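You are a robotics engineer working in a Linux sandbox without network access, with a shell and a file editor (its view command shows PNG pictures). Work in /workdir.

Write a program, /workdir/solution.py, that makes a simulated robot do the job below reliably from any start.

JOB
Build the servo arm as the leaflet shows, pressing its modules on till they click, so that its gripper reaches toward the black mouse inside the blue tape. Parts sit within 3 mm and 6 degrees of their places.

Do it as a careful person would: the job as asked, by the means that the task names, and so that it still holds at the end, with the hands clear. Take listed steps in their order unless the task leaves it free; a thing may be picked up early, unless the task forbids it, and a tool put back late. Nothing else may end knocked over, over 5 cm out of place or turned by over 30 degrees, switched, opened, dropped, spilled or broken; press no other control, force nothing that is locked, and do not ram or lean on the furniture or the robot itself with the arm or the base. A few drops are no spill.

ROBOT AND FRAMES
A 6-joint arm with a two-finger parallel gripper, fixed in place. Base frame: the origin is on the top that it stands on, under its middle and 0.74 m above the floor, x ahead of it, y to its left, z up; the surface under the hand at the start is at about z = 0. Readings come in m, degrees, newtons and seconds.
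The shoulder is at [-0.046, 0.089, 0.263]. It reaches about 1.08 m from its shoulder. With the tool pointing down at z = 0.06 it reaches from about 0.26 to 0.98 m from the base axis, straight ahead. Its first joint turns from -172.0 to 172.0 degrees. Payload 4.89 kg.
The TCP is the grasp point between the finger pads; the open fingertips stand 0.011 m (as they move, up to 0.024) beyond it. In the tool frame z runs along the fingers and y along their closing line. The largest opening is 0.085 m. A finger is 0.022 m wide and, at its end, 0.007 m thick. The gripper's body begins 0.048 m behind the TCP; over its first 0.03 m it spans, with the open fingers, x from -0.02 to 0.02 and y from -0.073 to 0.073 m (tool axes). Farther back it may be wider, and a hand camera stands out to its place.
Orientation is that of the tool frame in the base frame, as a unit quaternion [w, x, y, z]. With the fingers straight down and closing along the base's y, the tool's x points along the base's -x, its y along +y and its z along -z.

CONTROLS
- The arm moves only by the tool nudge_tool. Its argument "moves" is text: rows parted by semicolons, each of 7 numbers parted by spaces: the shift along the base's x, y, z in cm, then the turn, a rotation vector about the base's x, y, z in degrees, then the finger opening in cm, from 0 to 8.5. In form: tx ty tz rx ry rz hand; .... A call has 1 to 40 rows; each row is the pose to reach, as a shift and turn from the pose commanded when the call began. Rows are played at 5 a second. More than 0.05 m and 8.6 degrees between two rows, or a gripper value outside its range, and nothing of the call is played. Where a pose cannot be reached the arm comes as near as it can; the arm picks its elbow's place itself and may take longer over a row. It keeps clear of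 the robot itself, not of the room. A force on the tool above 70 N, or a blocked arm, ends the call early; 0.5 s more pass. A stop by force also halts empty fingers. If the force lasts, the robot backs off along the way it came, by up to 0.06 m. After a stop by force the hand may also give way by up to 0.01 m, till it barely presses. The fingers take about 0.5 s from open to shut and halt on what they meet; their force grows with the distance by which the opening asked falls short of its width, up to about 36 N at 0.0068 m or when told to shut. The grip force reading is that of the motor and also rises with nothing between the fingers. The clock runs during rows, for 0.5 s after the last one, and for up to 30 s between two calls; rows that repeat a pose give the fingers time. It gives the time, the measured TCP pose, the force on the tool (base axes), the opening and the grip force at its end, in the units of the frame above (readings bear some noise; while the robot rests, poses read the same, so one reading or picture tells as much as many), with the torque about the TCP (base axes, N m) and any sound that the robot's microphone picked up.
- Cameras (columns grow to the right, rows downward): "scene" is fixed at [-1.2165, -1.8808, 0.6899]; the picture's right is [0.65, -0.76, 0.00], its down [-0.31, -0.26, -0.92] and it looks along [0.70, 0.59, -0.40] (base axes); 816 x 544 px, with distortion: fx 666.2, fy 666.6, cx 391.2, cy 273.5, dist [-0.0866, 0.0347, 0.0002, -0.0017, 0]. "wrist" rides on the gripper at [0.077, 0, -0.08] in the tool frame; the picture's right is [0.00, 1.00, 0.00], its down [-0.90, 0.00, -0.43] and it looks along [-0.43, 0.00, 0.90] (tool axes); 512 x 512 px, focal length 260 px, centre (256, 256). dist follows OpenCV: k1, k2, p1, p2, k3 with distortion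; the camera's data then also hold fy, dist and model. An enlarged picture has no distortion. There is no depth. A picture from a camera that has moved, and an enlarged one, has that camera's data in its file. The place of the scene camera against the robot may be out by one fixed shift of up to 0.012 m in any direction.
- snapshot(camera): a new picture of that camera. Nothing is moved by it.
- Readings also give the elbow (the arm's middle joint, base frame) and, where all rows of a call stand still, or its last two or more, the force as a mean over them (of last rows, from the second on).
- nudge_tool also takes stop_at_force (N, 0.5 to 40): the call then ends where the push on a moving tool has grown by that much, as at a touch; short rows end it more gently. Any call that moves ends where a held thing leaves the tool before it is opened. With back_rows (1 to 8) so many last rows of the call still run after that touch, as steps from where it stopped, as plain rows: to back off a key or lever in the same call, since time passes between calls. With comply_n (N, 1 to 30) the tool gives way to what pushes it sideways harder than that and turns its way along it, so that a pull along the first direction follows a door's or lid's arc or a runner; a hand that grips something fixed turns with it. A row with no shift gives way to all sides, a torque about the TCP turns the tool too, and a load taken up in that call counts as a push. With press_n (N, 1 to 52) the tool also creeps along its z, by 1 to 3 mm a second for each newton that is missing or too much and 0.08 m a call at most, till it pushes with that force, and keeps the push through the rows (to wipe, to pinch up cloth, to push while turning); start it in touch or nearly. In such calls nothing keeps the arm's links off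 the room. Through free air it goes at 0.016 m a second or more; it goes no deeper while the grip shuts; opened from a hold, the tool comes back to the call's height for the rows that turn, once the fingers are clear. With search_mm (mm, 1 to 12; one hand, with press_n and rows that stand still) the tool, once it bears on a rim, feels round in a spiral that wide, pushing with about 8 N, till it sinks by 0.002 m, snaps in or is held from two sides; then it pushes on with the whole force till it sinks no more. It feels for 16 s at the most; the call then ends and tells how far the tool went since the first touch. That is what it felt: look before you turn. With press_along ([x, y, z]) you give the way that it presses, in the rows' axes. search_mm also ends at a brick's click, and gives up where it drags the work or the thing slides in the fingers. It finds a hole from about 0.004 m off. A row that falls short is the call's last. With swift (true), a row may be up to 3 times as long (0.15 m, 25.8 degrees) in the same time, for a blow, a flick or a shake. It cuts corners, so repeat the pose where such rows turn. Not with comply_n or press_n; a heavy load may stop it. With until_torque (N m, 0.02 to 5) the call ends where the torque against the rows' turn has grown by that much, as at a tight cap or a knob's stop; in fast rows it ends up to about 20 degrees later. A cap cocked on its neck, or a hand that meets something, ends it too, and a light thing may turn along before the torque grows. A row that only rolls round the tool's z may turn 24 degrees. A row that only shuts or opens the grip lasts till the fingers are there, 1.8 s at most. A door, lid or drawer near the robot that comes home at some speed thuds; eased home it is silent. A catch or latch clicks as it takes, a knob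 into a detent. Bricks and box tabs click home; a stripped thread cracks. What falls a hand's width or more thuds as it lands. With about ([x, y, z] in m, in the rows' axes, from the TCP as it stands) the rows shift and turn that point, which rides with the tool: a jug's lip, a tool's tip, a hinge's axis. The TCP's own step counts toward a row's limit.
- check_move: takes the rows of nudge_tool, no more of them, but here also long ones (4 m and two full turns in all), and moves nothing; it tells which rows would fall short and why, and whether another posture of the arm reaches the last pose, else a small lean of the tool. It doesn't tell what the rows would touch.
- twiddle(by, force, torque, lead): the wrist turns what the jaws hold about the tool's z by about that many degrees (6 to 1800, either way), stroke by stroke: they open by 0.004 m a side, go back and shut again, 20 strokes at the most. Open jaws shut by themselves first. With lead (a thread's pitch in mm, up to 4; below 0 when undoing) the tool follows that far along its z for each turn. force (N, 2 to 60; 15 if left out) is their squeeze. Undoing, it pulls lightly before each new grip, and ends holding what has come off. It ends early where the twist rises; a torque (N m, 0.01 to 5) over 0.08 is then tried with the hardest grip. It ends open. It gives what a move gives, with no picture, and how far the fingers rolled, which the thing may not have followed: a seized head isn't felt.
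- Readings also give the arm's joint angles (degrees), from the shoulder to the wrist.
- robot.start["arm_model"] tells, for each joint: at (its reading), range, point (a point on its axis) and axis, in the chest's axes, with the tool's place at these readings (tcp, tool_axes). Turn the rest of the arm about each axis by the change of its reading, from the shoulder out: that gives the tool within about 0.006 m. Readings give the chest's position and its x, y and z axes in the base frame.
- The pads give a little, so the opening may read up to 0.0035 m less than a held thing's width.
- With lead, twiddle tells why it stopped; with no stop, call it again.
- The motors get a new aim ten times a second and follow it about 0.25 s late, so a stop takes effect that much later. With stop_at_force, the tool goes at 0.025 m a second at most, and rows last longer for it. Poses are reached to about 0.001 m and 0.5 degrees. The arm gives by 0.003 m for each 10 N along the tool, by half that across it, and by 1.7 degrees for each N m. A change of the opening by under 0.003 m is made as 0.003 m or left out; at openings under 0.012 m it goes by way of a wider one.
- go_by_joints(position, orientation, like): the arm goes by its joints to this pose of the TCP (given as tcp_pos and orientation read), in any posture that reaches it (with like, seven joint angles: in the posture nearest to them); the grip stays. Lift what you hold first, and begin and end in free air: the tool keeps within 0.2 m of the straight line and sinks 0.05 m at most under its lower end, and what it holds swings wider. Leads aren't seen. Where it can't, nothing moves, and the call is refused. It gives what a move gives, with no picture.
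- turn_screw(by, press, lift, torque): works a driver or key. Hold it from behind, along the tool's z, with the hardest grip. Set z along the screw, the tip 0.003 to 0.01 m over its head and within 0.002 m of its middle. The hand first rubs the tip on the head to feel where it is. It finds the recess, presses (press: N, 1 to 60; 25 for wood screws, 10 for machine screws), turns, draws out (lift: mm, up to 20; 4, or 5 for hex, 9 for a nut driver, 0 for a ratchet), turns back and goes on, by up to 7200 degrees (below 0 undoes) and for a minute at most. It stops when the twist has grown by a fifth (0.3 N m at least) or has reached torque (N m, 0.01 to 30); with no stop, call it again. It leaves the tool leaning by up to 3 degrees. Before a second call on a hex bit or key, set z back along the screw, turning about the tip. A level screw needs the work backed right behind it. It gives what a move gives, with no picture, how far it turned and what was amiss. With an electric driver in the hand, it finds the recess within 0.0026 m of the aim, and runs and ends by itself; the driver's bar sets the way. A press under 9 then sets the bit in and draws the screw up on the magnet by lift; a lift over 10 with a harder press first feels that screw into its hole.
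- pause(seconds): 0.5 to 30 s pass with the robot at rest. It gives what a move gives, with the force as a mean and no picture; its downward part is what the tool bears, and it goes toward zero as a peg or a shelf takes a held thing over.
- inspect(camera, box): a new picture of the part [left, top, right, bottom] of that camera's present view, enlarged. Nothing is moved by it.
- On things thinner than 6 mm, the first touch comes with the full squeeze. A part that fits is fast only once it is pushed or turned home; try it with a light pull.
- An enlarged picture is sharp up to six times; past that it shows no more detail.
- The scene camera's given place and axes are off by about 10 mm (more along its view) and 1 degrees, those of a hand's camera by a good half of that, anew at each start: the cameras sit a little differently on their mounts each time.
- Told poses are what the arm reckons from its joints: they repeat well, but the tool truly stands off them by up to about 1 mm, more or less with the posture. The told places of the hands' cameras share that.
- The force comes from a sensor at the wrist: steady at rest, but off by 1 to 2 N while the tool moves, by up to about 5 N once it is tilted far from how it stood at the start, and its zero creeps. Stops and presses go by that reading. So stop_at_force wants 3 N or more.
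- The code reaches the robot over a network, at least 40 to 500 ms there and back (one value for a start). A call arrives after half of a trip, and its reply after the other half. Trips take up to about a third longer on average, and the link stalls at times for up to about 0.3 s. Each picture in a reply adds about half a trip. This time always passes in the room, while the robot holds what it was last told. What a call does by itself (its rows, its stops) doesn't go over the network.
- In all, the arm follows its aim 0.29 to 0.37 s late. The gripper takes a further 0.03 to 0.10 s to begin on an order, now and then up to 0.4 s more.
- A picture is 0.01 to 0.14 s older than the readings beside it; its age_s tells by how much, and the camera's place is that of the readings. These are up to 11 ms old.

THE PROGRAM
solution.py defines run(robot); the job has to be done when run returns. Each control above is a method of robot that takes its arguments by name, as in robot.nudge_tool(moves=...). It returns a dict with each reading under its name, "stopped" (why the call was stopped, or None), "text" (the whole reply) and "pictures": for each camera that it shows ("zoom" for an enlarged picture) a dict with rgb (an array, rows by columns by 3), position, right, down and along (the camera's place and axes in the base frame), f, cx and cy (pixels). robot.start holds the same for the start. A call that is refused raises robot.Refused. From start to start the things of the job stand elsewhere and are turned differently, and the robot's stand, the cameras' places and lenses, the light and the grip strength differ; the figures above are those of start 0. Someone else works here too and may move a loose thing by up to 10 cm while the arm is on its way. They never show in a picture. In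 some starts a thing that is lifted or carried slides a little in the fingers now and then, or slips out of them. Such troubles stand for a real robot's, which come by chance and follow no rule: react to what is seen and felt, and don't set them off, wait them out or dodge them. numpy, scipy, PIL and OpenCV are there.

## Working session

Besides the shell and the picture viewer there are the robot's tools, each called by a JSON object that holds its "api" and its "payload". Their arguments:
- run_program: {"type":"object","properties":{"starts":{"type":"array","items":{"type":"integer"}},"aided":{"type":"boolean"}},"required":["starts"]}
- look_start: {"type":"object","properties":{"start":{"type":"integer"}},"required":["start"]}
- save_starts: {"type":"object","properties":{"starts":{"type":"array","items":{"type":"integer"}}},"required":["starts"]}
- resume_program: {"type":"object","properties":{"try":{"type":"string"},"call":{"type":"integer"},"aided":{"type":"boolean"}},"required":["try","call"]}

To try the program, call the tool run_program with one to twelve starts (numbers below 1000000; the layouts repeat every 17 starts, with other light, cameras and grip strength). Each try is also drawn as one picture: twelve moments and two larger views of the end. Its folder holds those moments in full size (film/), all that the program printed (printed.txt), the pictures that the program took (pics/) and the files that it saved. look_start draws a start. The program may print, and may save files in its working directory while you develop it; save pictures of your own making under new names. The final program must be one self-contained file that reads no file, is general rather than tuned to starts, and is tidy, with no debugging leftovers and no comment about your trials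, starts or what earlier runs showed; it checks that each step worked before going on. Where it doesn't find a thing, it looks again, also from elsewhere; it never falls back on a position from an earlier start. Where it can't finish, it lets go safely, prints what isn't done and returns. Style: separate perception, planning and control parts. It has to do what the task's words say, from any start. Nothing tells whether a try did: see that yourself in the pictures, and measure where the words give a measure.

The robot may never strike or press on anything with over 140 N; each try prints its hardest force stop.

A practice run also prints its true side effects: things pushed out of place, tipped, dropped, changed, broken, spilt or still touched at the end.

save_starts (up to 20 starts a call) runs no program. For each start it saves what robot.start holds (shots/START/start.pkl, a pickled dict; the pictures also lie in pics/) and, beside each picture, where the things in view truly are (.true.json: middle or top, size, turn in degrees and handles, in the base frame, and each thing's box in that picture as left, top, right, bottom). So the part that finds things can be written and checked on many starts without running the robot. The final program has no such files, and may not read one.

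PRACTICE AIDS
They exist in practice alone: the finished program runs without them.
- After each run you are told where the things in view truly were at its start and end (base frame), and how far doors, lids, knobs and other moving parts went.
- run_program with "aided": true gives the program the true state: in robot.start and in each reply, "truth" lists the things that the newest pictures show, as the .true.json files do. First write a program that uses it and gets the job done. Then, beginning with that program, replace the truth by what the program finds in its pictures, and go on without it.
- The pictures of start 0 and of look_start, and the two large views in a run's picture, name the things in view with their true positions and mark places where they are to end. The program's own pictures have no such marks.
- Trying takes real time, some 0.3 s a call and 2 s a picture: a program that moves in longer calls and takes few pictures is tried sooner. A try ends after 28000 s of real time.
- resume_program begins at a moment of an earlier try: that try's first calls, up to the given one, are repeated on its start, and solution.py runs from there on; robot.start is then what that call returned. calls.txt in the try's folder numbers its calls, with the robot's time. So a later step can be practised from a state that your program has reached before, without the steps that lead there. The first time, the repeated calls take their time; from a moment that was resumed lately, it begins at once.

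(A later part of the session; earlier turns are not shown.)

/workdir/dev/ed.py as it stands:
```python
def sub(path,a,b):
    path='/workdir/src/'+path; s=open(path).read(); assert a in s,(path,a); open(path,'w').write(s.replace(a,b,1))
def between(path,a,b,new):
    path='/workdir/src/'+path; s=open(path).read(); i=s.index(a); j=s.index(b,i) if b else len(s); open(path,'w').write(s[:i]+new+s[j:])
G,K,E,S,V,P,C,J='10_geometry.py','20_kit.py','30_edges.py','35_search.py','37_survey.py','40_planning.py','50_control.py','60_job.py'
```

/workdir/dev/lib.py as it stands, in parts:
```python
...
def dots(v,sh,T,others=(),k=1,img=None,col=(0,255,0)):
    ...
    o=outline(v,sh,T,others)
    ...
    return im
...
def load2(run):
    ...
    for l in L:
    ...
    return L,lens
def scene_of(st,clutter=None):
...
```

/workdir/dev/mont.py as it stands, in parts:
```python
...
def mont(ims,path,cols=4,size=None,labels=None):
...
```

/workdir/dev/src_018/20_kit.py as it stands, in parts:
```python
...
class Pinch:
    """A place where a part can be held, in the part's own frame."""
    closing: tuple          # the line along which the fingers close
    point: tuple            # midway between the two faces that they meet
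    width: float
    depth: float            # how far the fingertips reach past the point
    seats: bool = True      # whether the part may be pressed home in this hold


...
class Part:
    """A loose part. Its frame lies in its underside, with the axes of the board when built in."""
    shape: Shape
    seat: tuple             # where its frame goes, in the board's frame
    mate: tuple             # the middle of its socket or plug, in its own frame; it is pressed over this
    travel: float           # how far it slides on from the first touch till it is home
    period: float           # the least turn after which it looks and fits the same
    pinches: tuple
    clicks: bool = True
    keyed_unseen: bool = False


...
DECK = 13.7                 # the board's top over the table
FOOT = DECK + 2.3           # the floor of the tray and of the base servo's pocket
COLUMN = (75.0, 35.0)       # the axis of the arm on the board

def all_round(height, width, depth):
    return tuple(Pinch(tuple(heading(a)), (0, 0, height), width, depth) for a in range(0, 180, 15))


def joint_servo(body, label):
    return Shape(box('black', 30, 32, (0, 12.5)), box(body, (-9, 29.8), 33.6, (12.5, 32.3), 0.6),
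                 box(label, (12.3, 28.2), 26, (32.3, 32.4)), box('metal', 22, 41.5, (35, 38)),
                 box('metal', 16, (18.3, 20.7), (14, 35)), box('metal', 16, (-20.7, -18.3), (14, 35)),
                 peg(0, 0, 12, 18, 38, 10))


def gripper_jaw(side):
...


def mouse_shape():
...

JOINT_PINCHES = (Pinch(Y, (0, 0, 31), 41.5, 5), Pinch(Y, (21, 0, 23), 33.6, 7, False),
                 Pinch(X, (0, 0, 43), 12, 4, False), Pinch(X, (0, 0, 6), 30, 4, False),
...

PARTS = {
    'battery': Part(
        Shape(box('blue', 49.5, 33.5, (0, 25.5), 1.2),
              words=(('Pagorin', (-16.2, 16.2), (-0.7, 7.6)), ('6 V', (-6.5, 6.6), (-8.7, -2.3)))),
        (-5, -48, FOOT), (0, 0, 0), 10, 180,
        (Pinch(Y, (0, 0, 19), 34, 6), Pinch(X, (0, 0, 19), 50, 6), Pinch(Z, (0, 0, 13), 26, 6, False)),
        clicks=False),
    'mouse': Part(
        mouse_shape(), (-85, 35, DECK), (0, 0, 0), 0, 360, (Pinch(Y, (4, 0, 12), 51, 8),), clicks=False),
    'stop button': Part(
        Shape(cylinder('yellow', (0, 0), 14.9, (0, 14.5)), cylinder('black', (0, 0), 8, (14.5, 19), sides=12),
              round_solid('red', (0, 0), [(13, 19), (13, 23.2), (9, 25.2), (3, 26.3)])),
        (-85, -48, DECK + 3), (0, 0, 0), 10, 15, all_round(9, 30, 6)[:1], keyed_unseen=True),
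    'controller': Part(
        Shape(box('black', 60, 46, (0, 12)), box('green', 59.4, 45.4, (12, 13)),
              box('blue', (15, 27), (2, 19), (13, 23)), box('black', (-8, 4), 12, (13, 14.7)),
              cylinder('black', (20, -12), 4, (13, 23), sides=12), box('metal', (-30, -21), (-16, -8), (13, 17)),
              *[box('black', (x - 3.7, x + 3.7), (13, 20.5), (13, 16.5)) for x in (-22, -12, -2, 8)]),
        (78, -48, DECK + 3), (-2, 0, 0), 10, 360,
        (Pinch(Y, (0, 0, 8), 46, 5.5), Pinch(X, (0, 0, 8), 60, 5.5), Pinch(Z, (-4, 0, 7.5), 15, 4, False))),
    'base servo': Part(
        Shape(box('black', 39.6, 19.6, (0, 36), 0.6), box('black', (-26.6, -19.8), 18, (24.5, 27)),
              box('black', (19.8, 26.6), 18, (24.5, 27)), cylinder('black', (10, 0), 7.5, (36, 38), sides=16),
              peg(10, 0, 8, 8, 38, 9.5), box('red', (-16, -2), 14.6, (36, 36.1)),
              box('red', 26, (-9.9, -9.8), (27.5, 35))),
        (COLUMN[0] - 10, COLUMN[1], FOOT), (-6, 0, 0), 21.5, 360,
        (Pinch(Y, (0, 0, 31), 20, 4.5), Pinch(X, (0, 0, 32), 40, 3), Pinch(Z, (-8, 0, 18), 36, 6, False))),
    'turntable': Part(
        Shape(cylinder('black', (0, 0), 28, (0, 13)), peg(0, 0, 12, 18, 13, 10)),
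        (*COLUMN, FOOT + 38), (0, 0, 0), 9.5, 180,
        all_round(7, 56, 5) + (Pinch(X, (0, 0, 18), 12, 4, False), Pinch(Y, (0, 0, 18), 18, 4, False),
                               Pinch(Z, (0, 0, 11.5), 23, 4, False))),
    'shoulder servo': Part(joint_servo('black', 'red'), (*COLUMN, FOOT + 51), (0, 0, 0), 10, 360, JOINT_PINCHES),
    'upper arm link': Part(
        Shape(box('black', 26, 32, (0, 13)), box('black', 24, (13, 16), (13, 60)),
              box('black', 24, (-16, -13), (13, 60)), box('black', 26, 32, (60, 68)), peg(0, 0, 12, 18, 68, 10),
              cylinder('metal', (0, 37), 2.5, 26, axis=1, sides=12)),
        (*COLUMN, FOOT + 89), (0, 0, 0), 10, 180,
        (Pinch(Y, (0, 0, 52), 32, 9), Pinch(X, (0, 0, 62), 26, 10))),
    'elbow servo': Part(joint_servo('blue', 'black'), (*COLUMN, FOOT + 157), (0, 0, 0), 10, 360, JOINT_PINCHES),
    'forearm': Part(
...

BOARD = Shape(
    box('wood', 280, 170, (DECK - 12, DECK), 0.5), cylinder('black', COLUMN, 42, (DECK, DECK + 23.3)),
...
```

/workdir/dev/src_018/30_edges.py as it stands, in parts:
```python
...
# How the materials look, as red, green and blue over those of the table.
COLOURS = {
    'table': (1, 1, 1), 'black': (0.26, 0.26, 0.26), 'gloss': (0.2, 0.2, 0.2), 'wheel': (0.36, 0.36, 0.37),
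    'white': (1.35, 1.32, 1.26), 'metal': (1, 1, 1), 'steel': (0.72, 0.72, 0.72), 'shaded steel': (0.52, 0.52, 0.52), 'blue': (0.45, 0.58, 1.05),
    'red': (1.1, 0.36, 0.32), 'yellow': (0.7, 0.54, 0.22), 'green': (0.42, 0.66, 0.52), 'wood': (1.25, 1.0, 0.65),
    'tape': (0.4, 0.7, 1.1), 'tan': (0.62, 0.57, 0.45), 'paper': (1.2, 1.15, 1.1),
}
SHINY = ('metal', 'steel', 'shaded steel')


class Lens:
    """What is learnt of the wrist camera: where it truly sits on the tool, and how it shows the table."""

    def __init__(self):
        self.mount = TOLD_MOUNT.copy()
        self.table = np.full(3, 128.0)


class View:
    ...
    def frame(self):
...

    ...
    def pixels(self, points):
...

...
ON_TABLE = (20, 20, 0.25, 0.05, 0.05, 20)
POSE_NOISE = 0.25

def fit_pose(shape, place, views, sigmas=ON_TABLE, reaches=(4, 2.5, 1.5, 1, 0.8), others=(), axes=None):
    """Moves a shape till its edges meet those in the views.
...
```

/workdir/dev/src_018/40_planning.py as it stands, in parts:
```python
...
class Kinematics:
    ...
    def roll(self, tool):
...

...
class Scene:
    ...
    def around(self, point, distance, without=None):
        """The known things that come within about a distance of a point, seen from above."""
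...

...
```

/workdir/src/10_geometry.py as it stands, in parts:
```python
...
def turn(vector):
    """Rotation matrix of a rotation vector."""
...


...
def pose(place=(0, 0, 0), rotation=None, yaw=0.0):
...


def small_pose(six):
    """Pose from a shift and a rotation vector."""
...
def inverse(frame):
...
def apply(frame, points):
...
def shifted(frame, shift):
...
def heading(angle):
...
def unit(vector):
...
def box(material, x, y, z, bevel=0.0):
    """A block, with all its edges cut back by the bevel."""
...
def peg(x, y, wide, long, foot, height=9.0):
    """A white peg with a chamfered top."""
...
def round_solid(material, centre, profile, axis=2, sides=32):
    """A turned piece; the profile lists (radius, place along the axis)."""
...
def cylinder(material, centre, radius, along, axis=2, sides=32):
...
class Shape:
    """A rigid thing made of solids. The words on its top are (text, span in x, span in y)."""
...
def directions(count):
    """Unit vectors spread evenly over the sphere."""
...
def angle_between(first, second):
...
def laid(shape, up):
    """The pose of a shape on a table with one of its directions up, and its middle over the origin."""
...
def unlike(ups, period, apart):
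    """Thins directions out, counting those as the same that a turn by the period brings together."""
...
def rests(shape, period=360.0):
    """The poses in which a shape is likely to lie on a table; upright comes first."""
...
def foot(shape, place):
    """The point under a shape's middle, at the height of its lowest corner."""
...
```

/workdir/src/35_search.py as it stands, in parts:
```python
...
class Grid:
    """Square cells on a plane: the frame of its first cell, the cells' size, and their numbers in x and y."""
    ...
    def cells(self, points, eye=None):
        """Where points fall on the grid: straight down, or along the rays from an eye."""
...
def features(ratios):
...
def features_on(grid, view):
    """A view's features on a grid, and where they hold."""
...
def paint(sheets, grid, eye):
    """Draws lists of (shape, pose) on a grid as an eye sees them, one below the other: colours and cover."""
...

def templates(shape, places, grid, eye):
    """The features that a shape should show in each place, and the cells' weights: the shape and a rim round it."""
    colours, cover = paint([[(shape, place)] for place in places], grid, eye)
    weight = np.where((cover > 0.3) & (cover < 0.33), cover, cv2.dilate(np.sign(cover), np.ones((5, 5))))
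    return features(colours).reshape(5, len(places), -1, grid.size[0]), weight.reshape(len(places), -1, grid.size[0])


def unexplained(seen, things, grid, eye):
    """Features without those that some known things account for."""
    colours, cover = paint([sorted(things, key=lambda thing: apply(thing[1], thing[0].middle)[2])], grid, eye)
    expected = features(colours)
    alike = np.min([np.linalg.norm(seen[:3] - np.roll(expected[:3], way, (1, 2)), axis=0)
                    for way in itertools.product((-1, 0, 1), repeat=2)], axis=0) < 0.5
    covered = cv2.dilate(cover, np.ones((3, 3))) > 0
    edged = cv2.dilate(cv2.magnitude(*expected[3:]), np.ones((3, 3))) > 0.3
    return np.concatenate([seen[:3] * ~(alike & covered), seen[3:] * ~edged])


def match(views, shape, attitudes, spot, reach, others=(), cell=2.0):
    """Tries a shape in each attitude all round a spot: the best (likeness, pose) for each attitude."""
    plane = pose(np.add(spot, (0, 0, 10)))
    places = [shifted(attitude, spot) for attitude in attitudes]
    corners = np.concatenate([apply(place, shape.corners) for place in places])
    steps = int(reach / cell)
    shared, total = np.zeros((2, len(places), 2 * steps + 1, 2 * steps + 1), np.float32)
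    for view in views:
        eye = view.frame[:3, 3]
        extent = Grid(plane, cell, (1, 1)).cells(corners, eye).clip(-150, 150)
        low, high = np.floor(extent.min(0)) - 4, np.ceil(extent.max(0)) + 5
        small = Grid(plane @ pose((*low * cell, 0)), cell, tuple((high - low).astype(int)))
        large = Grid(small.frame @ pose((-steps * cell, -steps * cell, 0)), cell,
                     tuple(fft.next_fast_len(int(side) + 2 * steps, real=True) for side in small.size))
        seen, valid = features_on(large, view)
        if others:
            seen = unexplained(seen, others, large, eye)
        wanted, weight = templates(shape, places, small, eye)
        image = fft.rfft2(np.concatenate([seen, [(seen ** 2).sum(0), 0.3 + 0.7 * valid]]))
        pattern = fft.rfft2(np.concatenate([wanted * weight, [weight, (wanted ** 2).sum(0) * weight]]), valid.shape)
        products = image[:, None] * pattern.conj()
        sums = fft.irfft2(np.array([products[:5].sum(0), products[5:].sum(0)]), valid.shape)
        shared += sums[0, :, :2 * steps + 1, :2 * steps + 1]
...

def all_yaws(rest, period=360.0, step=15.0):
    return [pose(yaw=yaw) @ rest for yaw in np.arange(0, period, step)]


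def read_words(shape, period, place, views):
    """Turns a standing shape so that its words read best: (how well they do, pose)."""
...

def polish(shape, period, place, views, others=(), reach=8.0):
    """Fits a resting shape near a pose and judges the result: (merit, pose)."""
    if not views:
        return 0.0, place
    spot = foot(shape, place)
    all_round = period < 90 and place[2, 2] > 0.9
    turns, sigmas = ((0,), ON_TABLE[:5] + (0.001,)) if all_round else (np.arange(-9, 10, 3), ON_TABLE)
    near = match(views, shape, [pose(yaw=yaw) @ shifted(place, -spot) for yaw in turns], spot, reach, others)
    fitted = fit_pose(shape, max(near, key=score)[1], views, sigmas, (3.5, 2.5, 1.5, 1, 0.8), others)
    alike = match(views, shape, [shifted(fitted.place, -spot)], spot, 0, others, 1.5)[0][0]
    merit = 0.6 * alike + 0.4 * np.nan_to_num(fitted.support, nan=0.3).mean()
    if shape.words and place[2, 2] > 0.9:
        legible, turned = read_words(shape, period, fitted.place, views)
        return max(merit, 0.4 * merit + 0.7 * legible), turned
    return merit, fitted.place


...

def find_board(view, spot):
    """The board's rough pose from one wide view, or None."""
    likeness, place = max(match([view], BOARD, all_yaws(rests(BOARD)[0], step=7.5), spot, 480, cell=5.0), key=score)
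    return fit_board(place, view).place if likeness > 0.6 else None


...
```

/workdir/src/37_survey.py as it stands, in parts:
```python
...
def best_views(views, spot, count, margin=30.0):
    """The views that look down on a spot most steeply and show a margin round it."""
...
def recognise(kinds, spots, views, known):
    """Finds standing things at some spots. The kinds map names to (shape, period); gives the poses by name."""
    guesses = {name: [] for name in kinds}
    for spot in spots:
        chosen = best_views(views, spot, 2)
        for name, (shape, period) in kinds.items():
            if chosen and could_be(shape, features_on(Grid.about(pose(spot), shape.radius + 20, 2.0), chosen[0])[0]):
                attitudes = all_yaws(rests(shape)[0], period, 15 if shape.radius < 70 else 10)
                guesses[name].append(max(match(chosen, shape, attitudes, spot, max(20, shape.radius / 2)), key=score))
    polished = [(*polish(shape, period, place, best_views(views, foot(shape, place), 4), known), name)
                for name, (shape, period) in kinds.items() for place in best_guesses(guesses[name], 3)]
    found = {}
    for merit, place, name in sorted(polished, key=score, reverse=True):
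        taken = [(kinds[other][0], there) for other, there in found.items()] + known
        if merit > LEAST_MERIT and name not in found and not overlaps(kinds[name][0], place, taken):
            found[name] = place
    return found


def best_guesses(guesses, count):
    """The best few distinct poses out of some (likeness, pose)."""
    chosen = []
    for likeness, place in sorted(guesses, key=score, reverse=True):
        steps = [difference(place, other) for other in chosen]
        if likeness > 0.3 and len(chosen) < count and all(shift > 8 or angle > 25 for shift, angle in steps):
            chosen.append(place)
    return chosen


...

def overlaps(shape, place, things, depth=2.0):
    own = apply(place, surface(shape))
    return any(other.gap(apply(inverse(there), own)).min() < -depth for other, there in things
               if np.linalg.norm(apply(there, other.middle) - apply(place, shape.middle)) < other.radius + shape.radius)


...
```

```bash
cd /workdir && cat > /tmp/e.py <<'E'
exec(open('/workdir/dev/ed.py').read())
import re
# ---------------- kit
sub(K,'''    """A place where a part can be held, in the part's own frame."""''','''    """A place where a part is held to be pressed home, in the part's own frame."""''')
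sub(K,"    seats: bool = True      # whether the part may be pressed home in this hold\n","")
sub(K,"""    keyed_unseen: bool = False
""","""    round_body: bool = False
    keyed_unseen: bool = False      # its socket has corners that do not show from above
""")
between(K,"def all_round(","def joint_servo",'''def socket(x, y, wide):
    """The mouth of a square socket in a part's underside."""
    return box('socket', (x - wide / 2, x + wide / 2), (y - wide / 2, y + wide / 2), (-0.04, 0))


''')
between(K,"JOINT_PINCHES = ","BOARD = Shape(",'''PARTS = {
    'battery': Part(
        Shape(box('blue', 49.5, 33.5, (0, 25.5), 1.2),
              words=(('Pagorin', (-16.2, 16.2), (-0.7, 7.6)), ('6 V', (-6.5, 6.6), (-8.7, -2.3)))),
        (-5, -48, FOOT), (0, 0, 0), 10, 180, (Pinch(Y, (0, 0, 19), 34, 6), Pinch(X, (0, 0, 19), 50, 6)), clicks=False),
    'mouse': Part(
        mouse_shape(), (-85, 35, DECK), (0, 0, 0), 0, 360, (Pinch(Y, (4, 0, 12), 51, 8),), clicks=False),
    'stop button': Part(
        Shape(cylinder('yellow', (0, 0), 14.9, (0, 14.5)), cylinder('black', (0, 0), 8, (14.5, 19), sides=12),
              round_solid('red', (0, 0), [(13, 19), (13, 23.2), (9, 25.2), (3, 26.3)])),
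        (-85, -48, DECK + 3), (0, 0, 0), 10, 15, (Pinch(X, (0, 0, 9), 30, 6),), round_body=True, keyed_unseen=True),
    'controller': Part(
        Shape(box('black', 60, 46, (0, 12)), box('green', 59.4, 45.4, (12, 13)),
              box('blue', (15, 27), (2, 19), (13, 23)), box('black', (-8, 4), 12, (13, 14.7)),
              cylinder('black', (20, -12), 4, (13, 23), sides=12), box('metal', (-30, -21), (-16, -8), (13, 17)),
              *[box('black', (x - 3.7, x + 3.7), (13, 20.5), (13, 16.5)) for x in (-22, -12, -2, 8)]),
        (78, -48, DECK + 3), (-2, 0, 0), 10, 360, (Pinch(Y, (0, 0, 8), 46, 5.5), Pinch(X, (0, 0, 8), 60, 5.5))),
    'base servo': Part(
        Shape(box('black', 39.6, 19.6, (0, 36), 0.6), box('black', (-26.6, -19.8), 18, (24.5, 27)),
              box('black', (19.8, 26.6), 18, (24.5, 27)), cylinder('black', (10, 0), 7.5, (36, 38), sides=16),
              peg(10, 0, 8, 8, 38, 9.5), box('red', (-16, -2), 14.6, (36, 36.1)),
              box('red', 26, (-9.9, -9.8), (27.5, 35))),
        (COLUMN[0] - 10, COLUMN[1], FOOT), (-6, 0, 0), 21.5, 360,
        (Pinch(Y, (0, 0, 31), 20, 4.5), Pinch(X, (0, 0, 32), 40, 3))),
    'turntable': Part(
        Shape(cylinder('black', (0, 0), 28, (0, 13)), peg(0, 0, 12, 18, 13, 10)),
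        (*COLUMN, FOOT + 38), (0, 0, 0), 9.5, 180,
        tuple(Pinch(tuple(heading(angle)), (0, 0, 7), 56, 5) for angle in range(0, 180, 15)), round_body=True),
    'shoulder servo': Part(
        joint_servo('black', 'red'), (*COLUMN, FOOT + 51), (0, 0, 0), 10, 360, (Pinch(Y, (0, 0, 31), 41.5, 5),)),
    'upper arm link': Part(
        Shape(box('black', 26, 32, (0, 13)), box('black', 24, (13, 16), (13, 60)),
              box('black', 24, (-16, -13), (13, 60)), box('black', 26, 32, (60, 68)), peg(0, 0, 12, 18, 68, 10),
              cylinder('metal', (0, 37), 2.5, 26, axis=1, sides=12)),
        (*COLUMN, FOOT + 89), (0, 0, 0), 10, 180, (Pinch(Y, (0, 0, 52), 32, 9), Pinch(X, (0, 0, 62), 26, 10))),
    'elbow servo': Part(
        joint_servo('blue', 'black'), (*COLUMN, FOOT + 157), (0, 0, 0), 10, 360, (Pinch(Y, (0, 0, 31), 41.5, 5),)),
    'forearm': Part(
        Shape(box('black', (-83, -59.2), 27.8, (0, 15)), peg(-71, 0, 12, 18, 15, 10),
              cylinder('metal', (0, 7.5), 6, (-59.2, 25.2), axis=0, sides=16),
              box('black', (25.2, 83), 27.8, (0, 15)), peg(69, 0, 12, 12, 15, 10)),
        (COLUMN[0] - 39, COLUMN[1], FOOT + 195), (39, 0, 0), 10, 360, (Pinch(Y, (39, 0, 8), 28, 5.5),)),
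    'counterweight': Part(
        Shape(box('shaded steel', 28, 28, (0, 15.6)), box('steel', 28, 28, (15.6, 15.7)), socket(0, 0, 12.5),
              words=(('90', (-7.9, 0.8), (-2, 3.5)), ('g', (3.8, 7.9), (-3.7, 2.3)))),
        (COLUMN[0] + 30, COLUMN[1], FOOT + 210), (0, 0, 0), 10, 90, (Pinch(Y, (0, 0, 9), 28, 6.5),)),
    'wrist servo': Part(
        Shape(box('black', (13, 37), 27.8, (43, 56)), box('black', (-11, 13), 27.8, (48, 56)),
              peg(3, 0, 8, 8, 56, 9.5), box('black', 19.8, 33.8, (4.5, 47), 0.6),
              box('metal', (-37, 9), 23.6, (0, 4)), peg(-25, 0, 12, 18, 4, 10)),
        (-60, COLUMN[1], FOOT + 167), (25, 0, 43), 10, 360, (Pinch(Y, (25, 0, 50), 28, 5),)),
    'gripper': Part(
        Shape(box('black', 22, 28, (85, 98)), box('blue', 12.3, 23, (98, 119), 0.6), *gripper_jaw(1), *gripper_jaw(-1)),
        (-85, COLUMN[1], FOOT + 86), (0, 0, 85), 10, 180, (Pinch(Y, (0, 0, 111), 23, 7.5),)),
    'camera': Part(
        Shape(box('white', (-6, 12), 24, (0, 25.7)), cylinder('black', (0, 17.3), 6.7, (-12, -6), axis=0, sides=16),
              socket(3, 0, 8.5)),
        (-60.8, COLUMN[1], FOOT + 223), (3, 0, 0), 9.5, 360, (Pinch(Y, (3, 0, 14), 24, 8),)),
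}

''')
# ---------------- edges
between(E,"COLOURS = {","class Lens",'''COLOURS = {
    'table': (1, 1, 1), 'black': (0.26, 0.26, 0.26), 'gloss': (0.2, 0.2, 0.2), 'wheel': (0.36, 0.36, 0.37),
    'white': (1.35, 1.32, 1.26), 'metal': (1, 1, 1), 'steel': (0.72, 0.72, 0.72), 'shaded steel': (0.52, 0.52, 0.52),
    'blue': (0.45, 0.58, 1.05), 'red': (1.1, 0.36, 0.32), 'yellow': (0.7, 0.54, 0.22), 'green': (0.42, 0.66, 0.52),
    'wood': (1.25, 1.0, 0.65), 'tape': (0.4, 0.7, 1.1), 'tan': (0.62, 0.57, 0.45), 'paper': (1.2, 1.15, 1.1),
    'socket': (0.42, 0.42, 0.42),
}
FICKLE = ('metal', 'steel', 'shaded steel', 'yellow', 'socket')     # these look much lighter or darker with the light


''')
sub(E,"SHINY","FICKLE")
sub(E,"POSE_NOISE =","ANYHOW = (10, 10, 10, 15, 15, 15)\nPOSE_NOISE =")
# ---------------- search
between(S,"def templates(","def all_yaws",'''def templates(shape, places, grid, eye):
    """For a shape in each place: the features it should show, the cells' weights (with a rim), and its cover."""
    colours, cover = paint([[(shape, place)] for place in places], grid, eye)
    weight = np.where((cover > 0.3) & (cover < 0.33), cover, cv2.dilate(np.sign(cover), np.ones((5, 5))))
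    sheets = (len(places), -1, grid.size[0])
    return features(colours).reshape(5, *sheets), weight.reshape(sheets), cover.reshape(sheets)


def backdrop(seen, things, grid, eye):
    """The tints that some known things should show, and how the features seen differ from theirs."""
    colours, cover = paint([sorted(things, key=lambda thing: apply(thing[1], thing[0].middle)[2])], grid, eye)
    expected = features(colours)
    alike = np.min([np.linalg.norm(seen[:3] - np.roll(expected[:3], way, (1, 2)), axis=0)
                    for way in itertools.product((-1, 0, 1), repeat=2)], axis=0) < 0.5
    covered = cv2.dilate(cover, np.ones((3, 3))) > 0
    edged = cv2.dilate(cv2.magnitude(*expected[3:]), np.ones((3, 3))) > 0.3
    return expected[:3], np.concatenate([(seen - expected)[:3] * ~(alike & covered), seen[3:] * ~edged])


def match(views, shape, attitudes, spot, reach, others=(), cell=2.0):
    """Tries a shape in each attitude all round a spot: the best (likeness, pose) for each attitude.

    The likeness compares what the shape would change in the known scene with what is seen to differ from it.
    """
    plane = pose(np.add(spot, (0, 0, 10)))
    places = [shifted(attitude, spot) for attitude in attitudes]
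    corners = np.concatenate([apply(place, shape.corners) for place in places])
    steps = int(reach / cell)
    sums = np.zeros((2, len(places), 2 * steps + 1, 2 * steps + 1), np.float32)
    for view in views:
        eye = view.frame[:3, 3]
        extent = Grid(plane, cell, (1, 1)).cells(corners, eye).clip(-150, 150)
        low, high = np.floor(extent.min(0)) - 4, np.ceil(extent.max(0)) + 5
        small = Grid(plane @ pose((*low * cell, 0)), cell, tuple((high - low).astype(int)))
        large = Grid(small.frame @ pose((-steps * cell, -steps * cell, 0)), cell,
                     tuple(fft.next_fast_len(int(side) + 2 * steps, real=True) for side in small.size))
        seen, valid = features_on(large, view)
        behind, seen = backdrop(seen, others, large, eye) if others else (0 * seen[:3], seen)
        behind, seen = behind * valid, seen * valid
        image = fft.rfft2(np.array([*seen, -(seen[:3] * behind).sum(0), (behind ** 2).sum(0), (seen ** 2).sum(0),
                                    0.3 + 0.7 * valid, *(-2 * behind)]))[:, None]
        for first in range(0, len(places), 24):
            wanted, weight, cover = templates(shape, places[first:first + 24], small, eye)
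            pattern = fft.rfft2(np.array([*(wanted * weight), cover, weight, (wanted ** 2).sum(0) * weight]),
                                valid.shape).conj()
            shared = (image[:6] * pattern[:6]).sum(0)
            total = (image[6:9] * pattern[5:]).sum(0) + (image[9:] * pattern[:3]).sum(0)
            sums[:, first:first + 24] += fft.irfft2([shared, total], valid.shape)[..., :2 * steps + 1, :2 * steps + 1]
    found = []
    for scores, place in zip(2 * sums[0] / np.maximum(sums[1], 1), places):
        row, column = np.unravel_index(scores.argmax(), scores.shape)
        found.append((float(scores[row, column]), shifted(place, ((column - steps) * cell, (row - steps) * cell, 0))))
    return found


''')
between(S,"def polish(","def find_board",'''def judge(shape, period, found, views, others):
    """The merit of a sighting, and its pose, turned so that the shape's words read best."""
    spot = foot(shape, found.place)
    alike = match(views, shape, [shifted(found.place, -spot)], spot, 0, others, 1.5)[0][0]
    merit = 0.6 * alike + 0.4 * np.nan_to_num(found.support, nan=0.3).mean()
    facing = [view for view in views if unit(view.frame[:3, 3] - spot) @ found.place[:3, 2] > 0.4]
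    if shape.words and facing:
        legible, turned = read_words(shape, period, found.place, facing)
        return merit + 0.7 * (legible - 0.45), turned
    return merit, found.place


def polish(shape, period, place, views, others=(), reach=8.0):
    """Fits a shape near a pose, keeping its height and tilt: (merit, pose). With no reach, edges alone lead it."""
    if not views:
        return 0.0, place
    all_round = period < 90 and abs(place[2, 2]) > 0.999
    turns, sigmas = ((0,), ON_TABLE[:5] + (0.001,)) if all_round else (np.arange(-9, 10, 3), ON_TABLE)
    if reach:
        spot = foot(shape, place)
        attitudes = [pose(yaw=yaw) @ shifted(place, -spot) for yaw in turns]
        place = max(match(views, shape, attitudes, spot, reach, others), key=score)[1]
    return judge(shape, period, fit_pose(shape, place, views, sigmas, (3.5, 2.5, 1.5, 1, 0.8), others), views, others)


def examine(part, place, views, others):
    """Fits a part near where it is thought to be, also turned end for end: (merit, pose)."""
    merit, fitted = max((polish(part.shape, part.period, place, views, others, reach) for reach in (0, 14)), key=score)
    if part.period > 180 or place[2, 2] < 0.9:
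        spot = foot(part.shape, fitted)
        other = polish(part.shape, part.period, pose(spot, yaw=180) @ shifted(fitted, -spot), views, others)
        if other[0] > merit + 0.02:
            return other
    return merit, fitted


''')
# ---------------- survey
sub(V,"for place in best_guesses(guesses[name], 3)]","for place in best_guesses(guesses[name], period, 3)]")
between(V,"def best_guesses(","def overlaps(",'''def best_guesses(guesses, period, count, least=0.3):
    """The best few distinct poses out of some (likeness, pose)."""
    spins, chosen = np.array([turn((0, 0, angle)) for angle in np.arange(0, 360, period)]), []
    for likeness, place in sorted(guesses, key=score, reverse=True):
        if likeness < least or len(chosen) == count:
            break
        steps = [inverse(other) @ place for other in chosen]
        if all(np.linalg.norm(step[:3, 3]) > 8 or (spins * step[:3, :3]).sum((1, 2)).max() < 2.8 for step in steps):
            chosen.append(place)
    return chosen


def resting_attitudes(part):
    step = 15 if part.shape.radius < 70 else 10
    return [attitude for rest in rests(part.shape, part.period)
            for attitude in all_yaws(rest, part.period if abs(rest[2, 2]) > 0.999 else 360, step)]


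def seek(part, views, floors, others):
    """Where a part may lie on some floors, given as (middle, reach): a few (merit, pose) far apart, the best first."""
    shape, polished, found = part.shape, [], []
    guesses = [guess for middle, reach in floors
               for guess in match(views, shape, resting_attitudes(part), middle, reach, others, 2.5)]
    for place in best_guesses(guesses, part.period, 40, 0.15):
        spot = foot(shape, place)
        crowd = sum(np.linalg.norm(foot(shape, other) - spot) < 30 for _, other in polished)
        if crowd < 5 and len(polished) < 12 and not overlaps(shape, place, others, 10.0):
            polished.append(polish(shape, part.period, place, best_views(views, spot, 4), others))
    for merit, place in sorted(polished, key=score, reverse=True):
        if merit > 0.25 and all(np.linalg.norm(foot(shape, other) - foot(shape, place)) > 35 for _, other in found):
            found.append((merit, place))
    return found[:3]


def study(part, guess, views, levels, others):
    """Fits a part that lies about as guessed, resting on one of some levels or else anyhow: (merit, pose)."""
    shape, period, middle = part.shape, part.period, apply(guess, part.shape.middle)
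    guesses = [found for level in levels
               for found in match(views, shape, resting_attitudes(part), np.r_[middle[:2], level], 30, others)]
    best = max([polish(shape, period, place, views, others) for place in best_guesses(guesses, period, 6, -1)], key=score)
    if best[0] > 0.85:
        return best

    def tried(places, reach):
        spot = middle - (0, 0, 10)
        return match(views, shape, [shifted(place, -spot) for place in places], spot, reach, others, 2.5)

    def about_middle(place, step):
        centre = pose(apply(place, shape.middle))
        return centre @ step @ inverse(centre) @ place

    lays = [laid(shape, up)[:3, :3] for up in unlike(directions(200), period, 24)]
    turned = [turn((0, 0, yaw)) @ lay for lay in lays for yaw in range(0, 360, 20)]
    guesses += tried([guess] + [pose(middle - axes @ shape.middle, axes) for axes in turned], 20)
    for angle, rise in ((14, 8), (7, 4)):
        steps = [small_pose((0, 0, z * rise, *np.multiply(way, angle)))
                 for *way, z in itertools.product((-1, 0, 1), repeat=4)]
        guesses = tried([about_middle(place, step) for place in best_guesses(guesses, period, 6, -1) for step in steps], 8)
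    free = max([judge(shape, period, fit_pose(shape, place, views, ANYHOW, (4, 3, 2.5, 2, 1.5, 1, 0.8), others), views, others)
                for place in best_guesses(guesses, period, 6, -1)], key=score)
    shift = np.linalg.norm(apply(free[1], shape.middle) - apply(best[1], shape.middle))
    same = shift < 1.5 and angle_between(free[1][2, :3], best[1][2, :3]) < 4
    return best if same or free[0] < best[0] + 0.03 else free


''')
E
python /tmp/e.py; cat > dev/t16.py <<'E'
exec(open('/workdir/dev/lib.py').read())
import time
L,lens=load2('018_start3'); n='stop button'; P=PARTS[n]
ls=[l for l in L if l.get('tag')=='look_round' and l['call']>164][:3]; V=[l['v'] for l in ls]
s=scene_of(ls[0]['state']); spot=np.r_[foot(P.shape,s.loose[n])[:2],s.table]; oth=s.around(spot,225,n)
t=time.time(); F=seek(P,V,[(spot,150),(spot+(0,0,DECK),150)],oth); print(time.time()-t,[(round(m,2),p[:3,3],p[2,:3]) for m,p in F])
m,T=study(P,F[0][1],V,[s.table,s.table+DECK],oth); print(time.time()-t,m,apply(T,P.shape.middle),np.degrees(np.arccos(T[2,2])),ls[0]['truth'][n])
ims=[]
for v in V:
    p=v.pixels(apply(T,P.shape.middle))*3
    ims.append(cv2.getRectSubPix(dots(v,P.shape,T,oth,3),(340,340),(float(p[0]),float(p[1]))))
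mont(ims,'pics/a.png',3,340)
E
python dev/t16.py
```

```text
1.123791217803955 [(np.float64(0.63), array([613.18, 268.47,  40.17]), array([ 0., -0., -1.]))]
3.5748584270477295 0.838497026179565 [612.9  265.11  28.89] 144.82046193046955 {'name': 'red stop button', 'centre': [0.612, 0.265, 0.029], 'size': [0.03, 0.03, 0.026], 'yaw': -124.0, 'tilt': 149, 'foot_top_z': [0.008, 0.051]}
```

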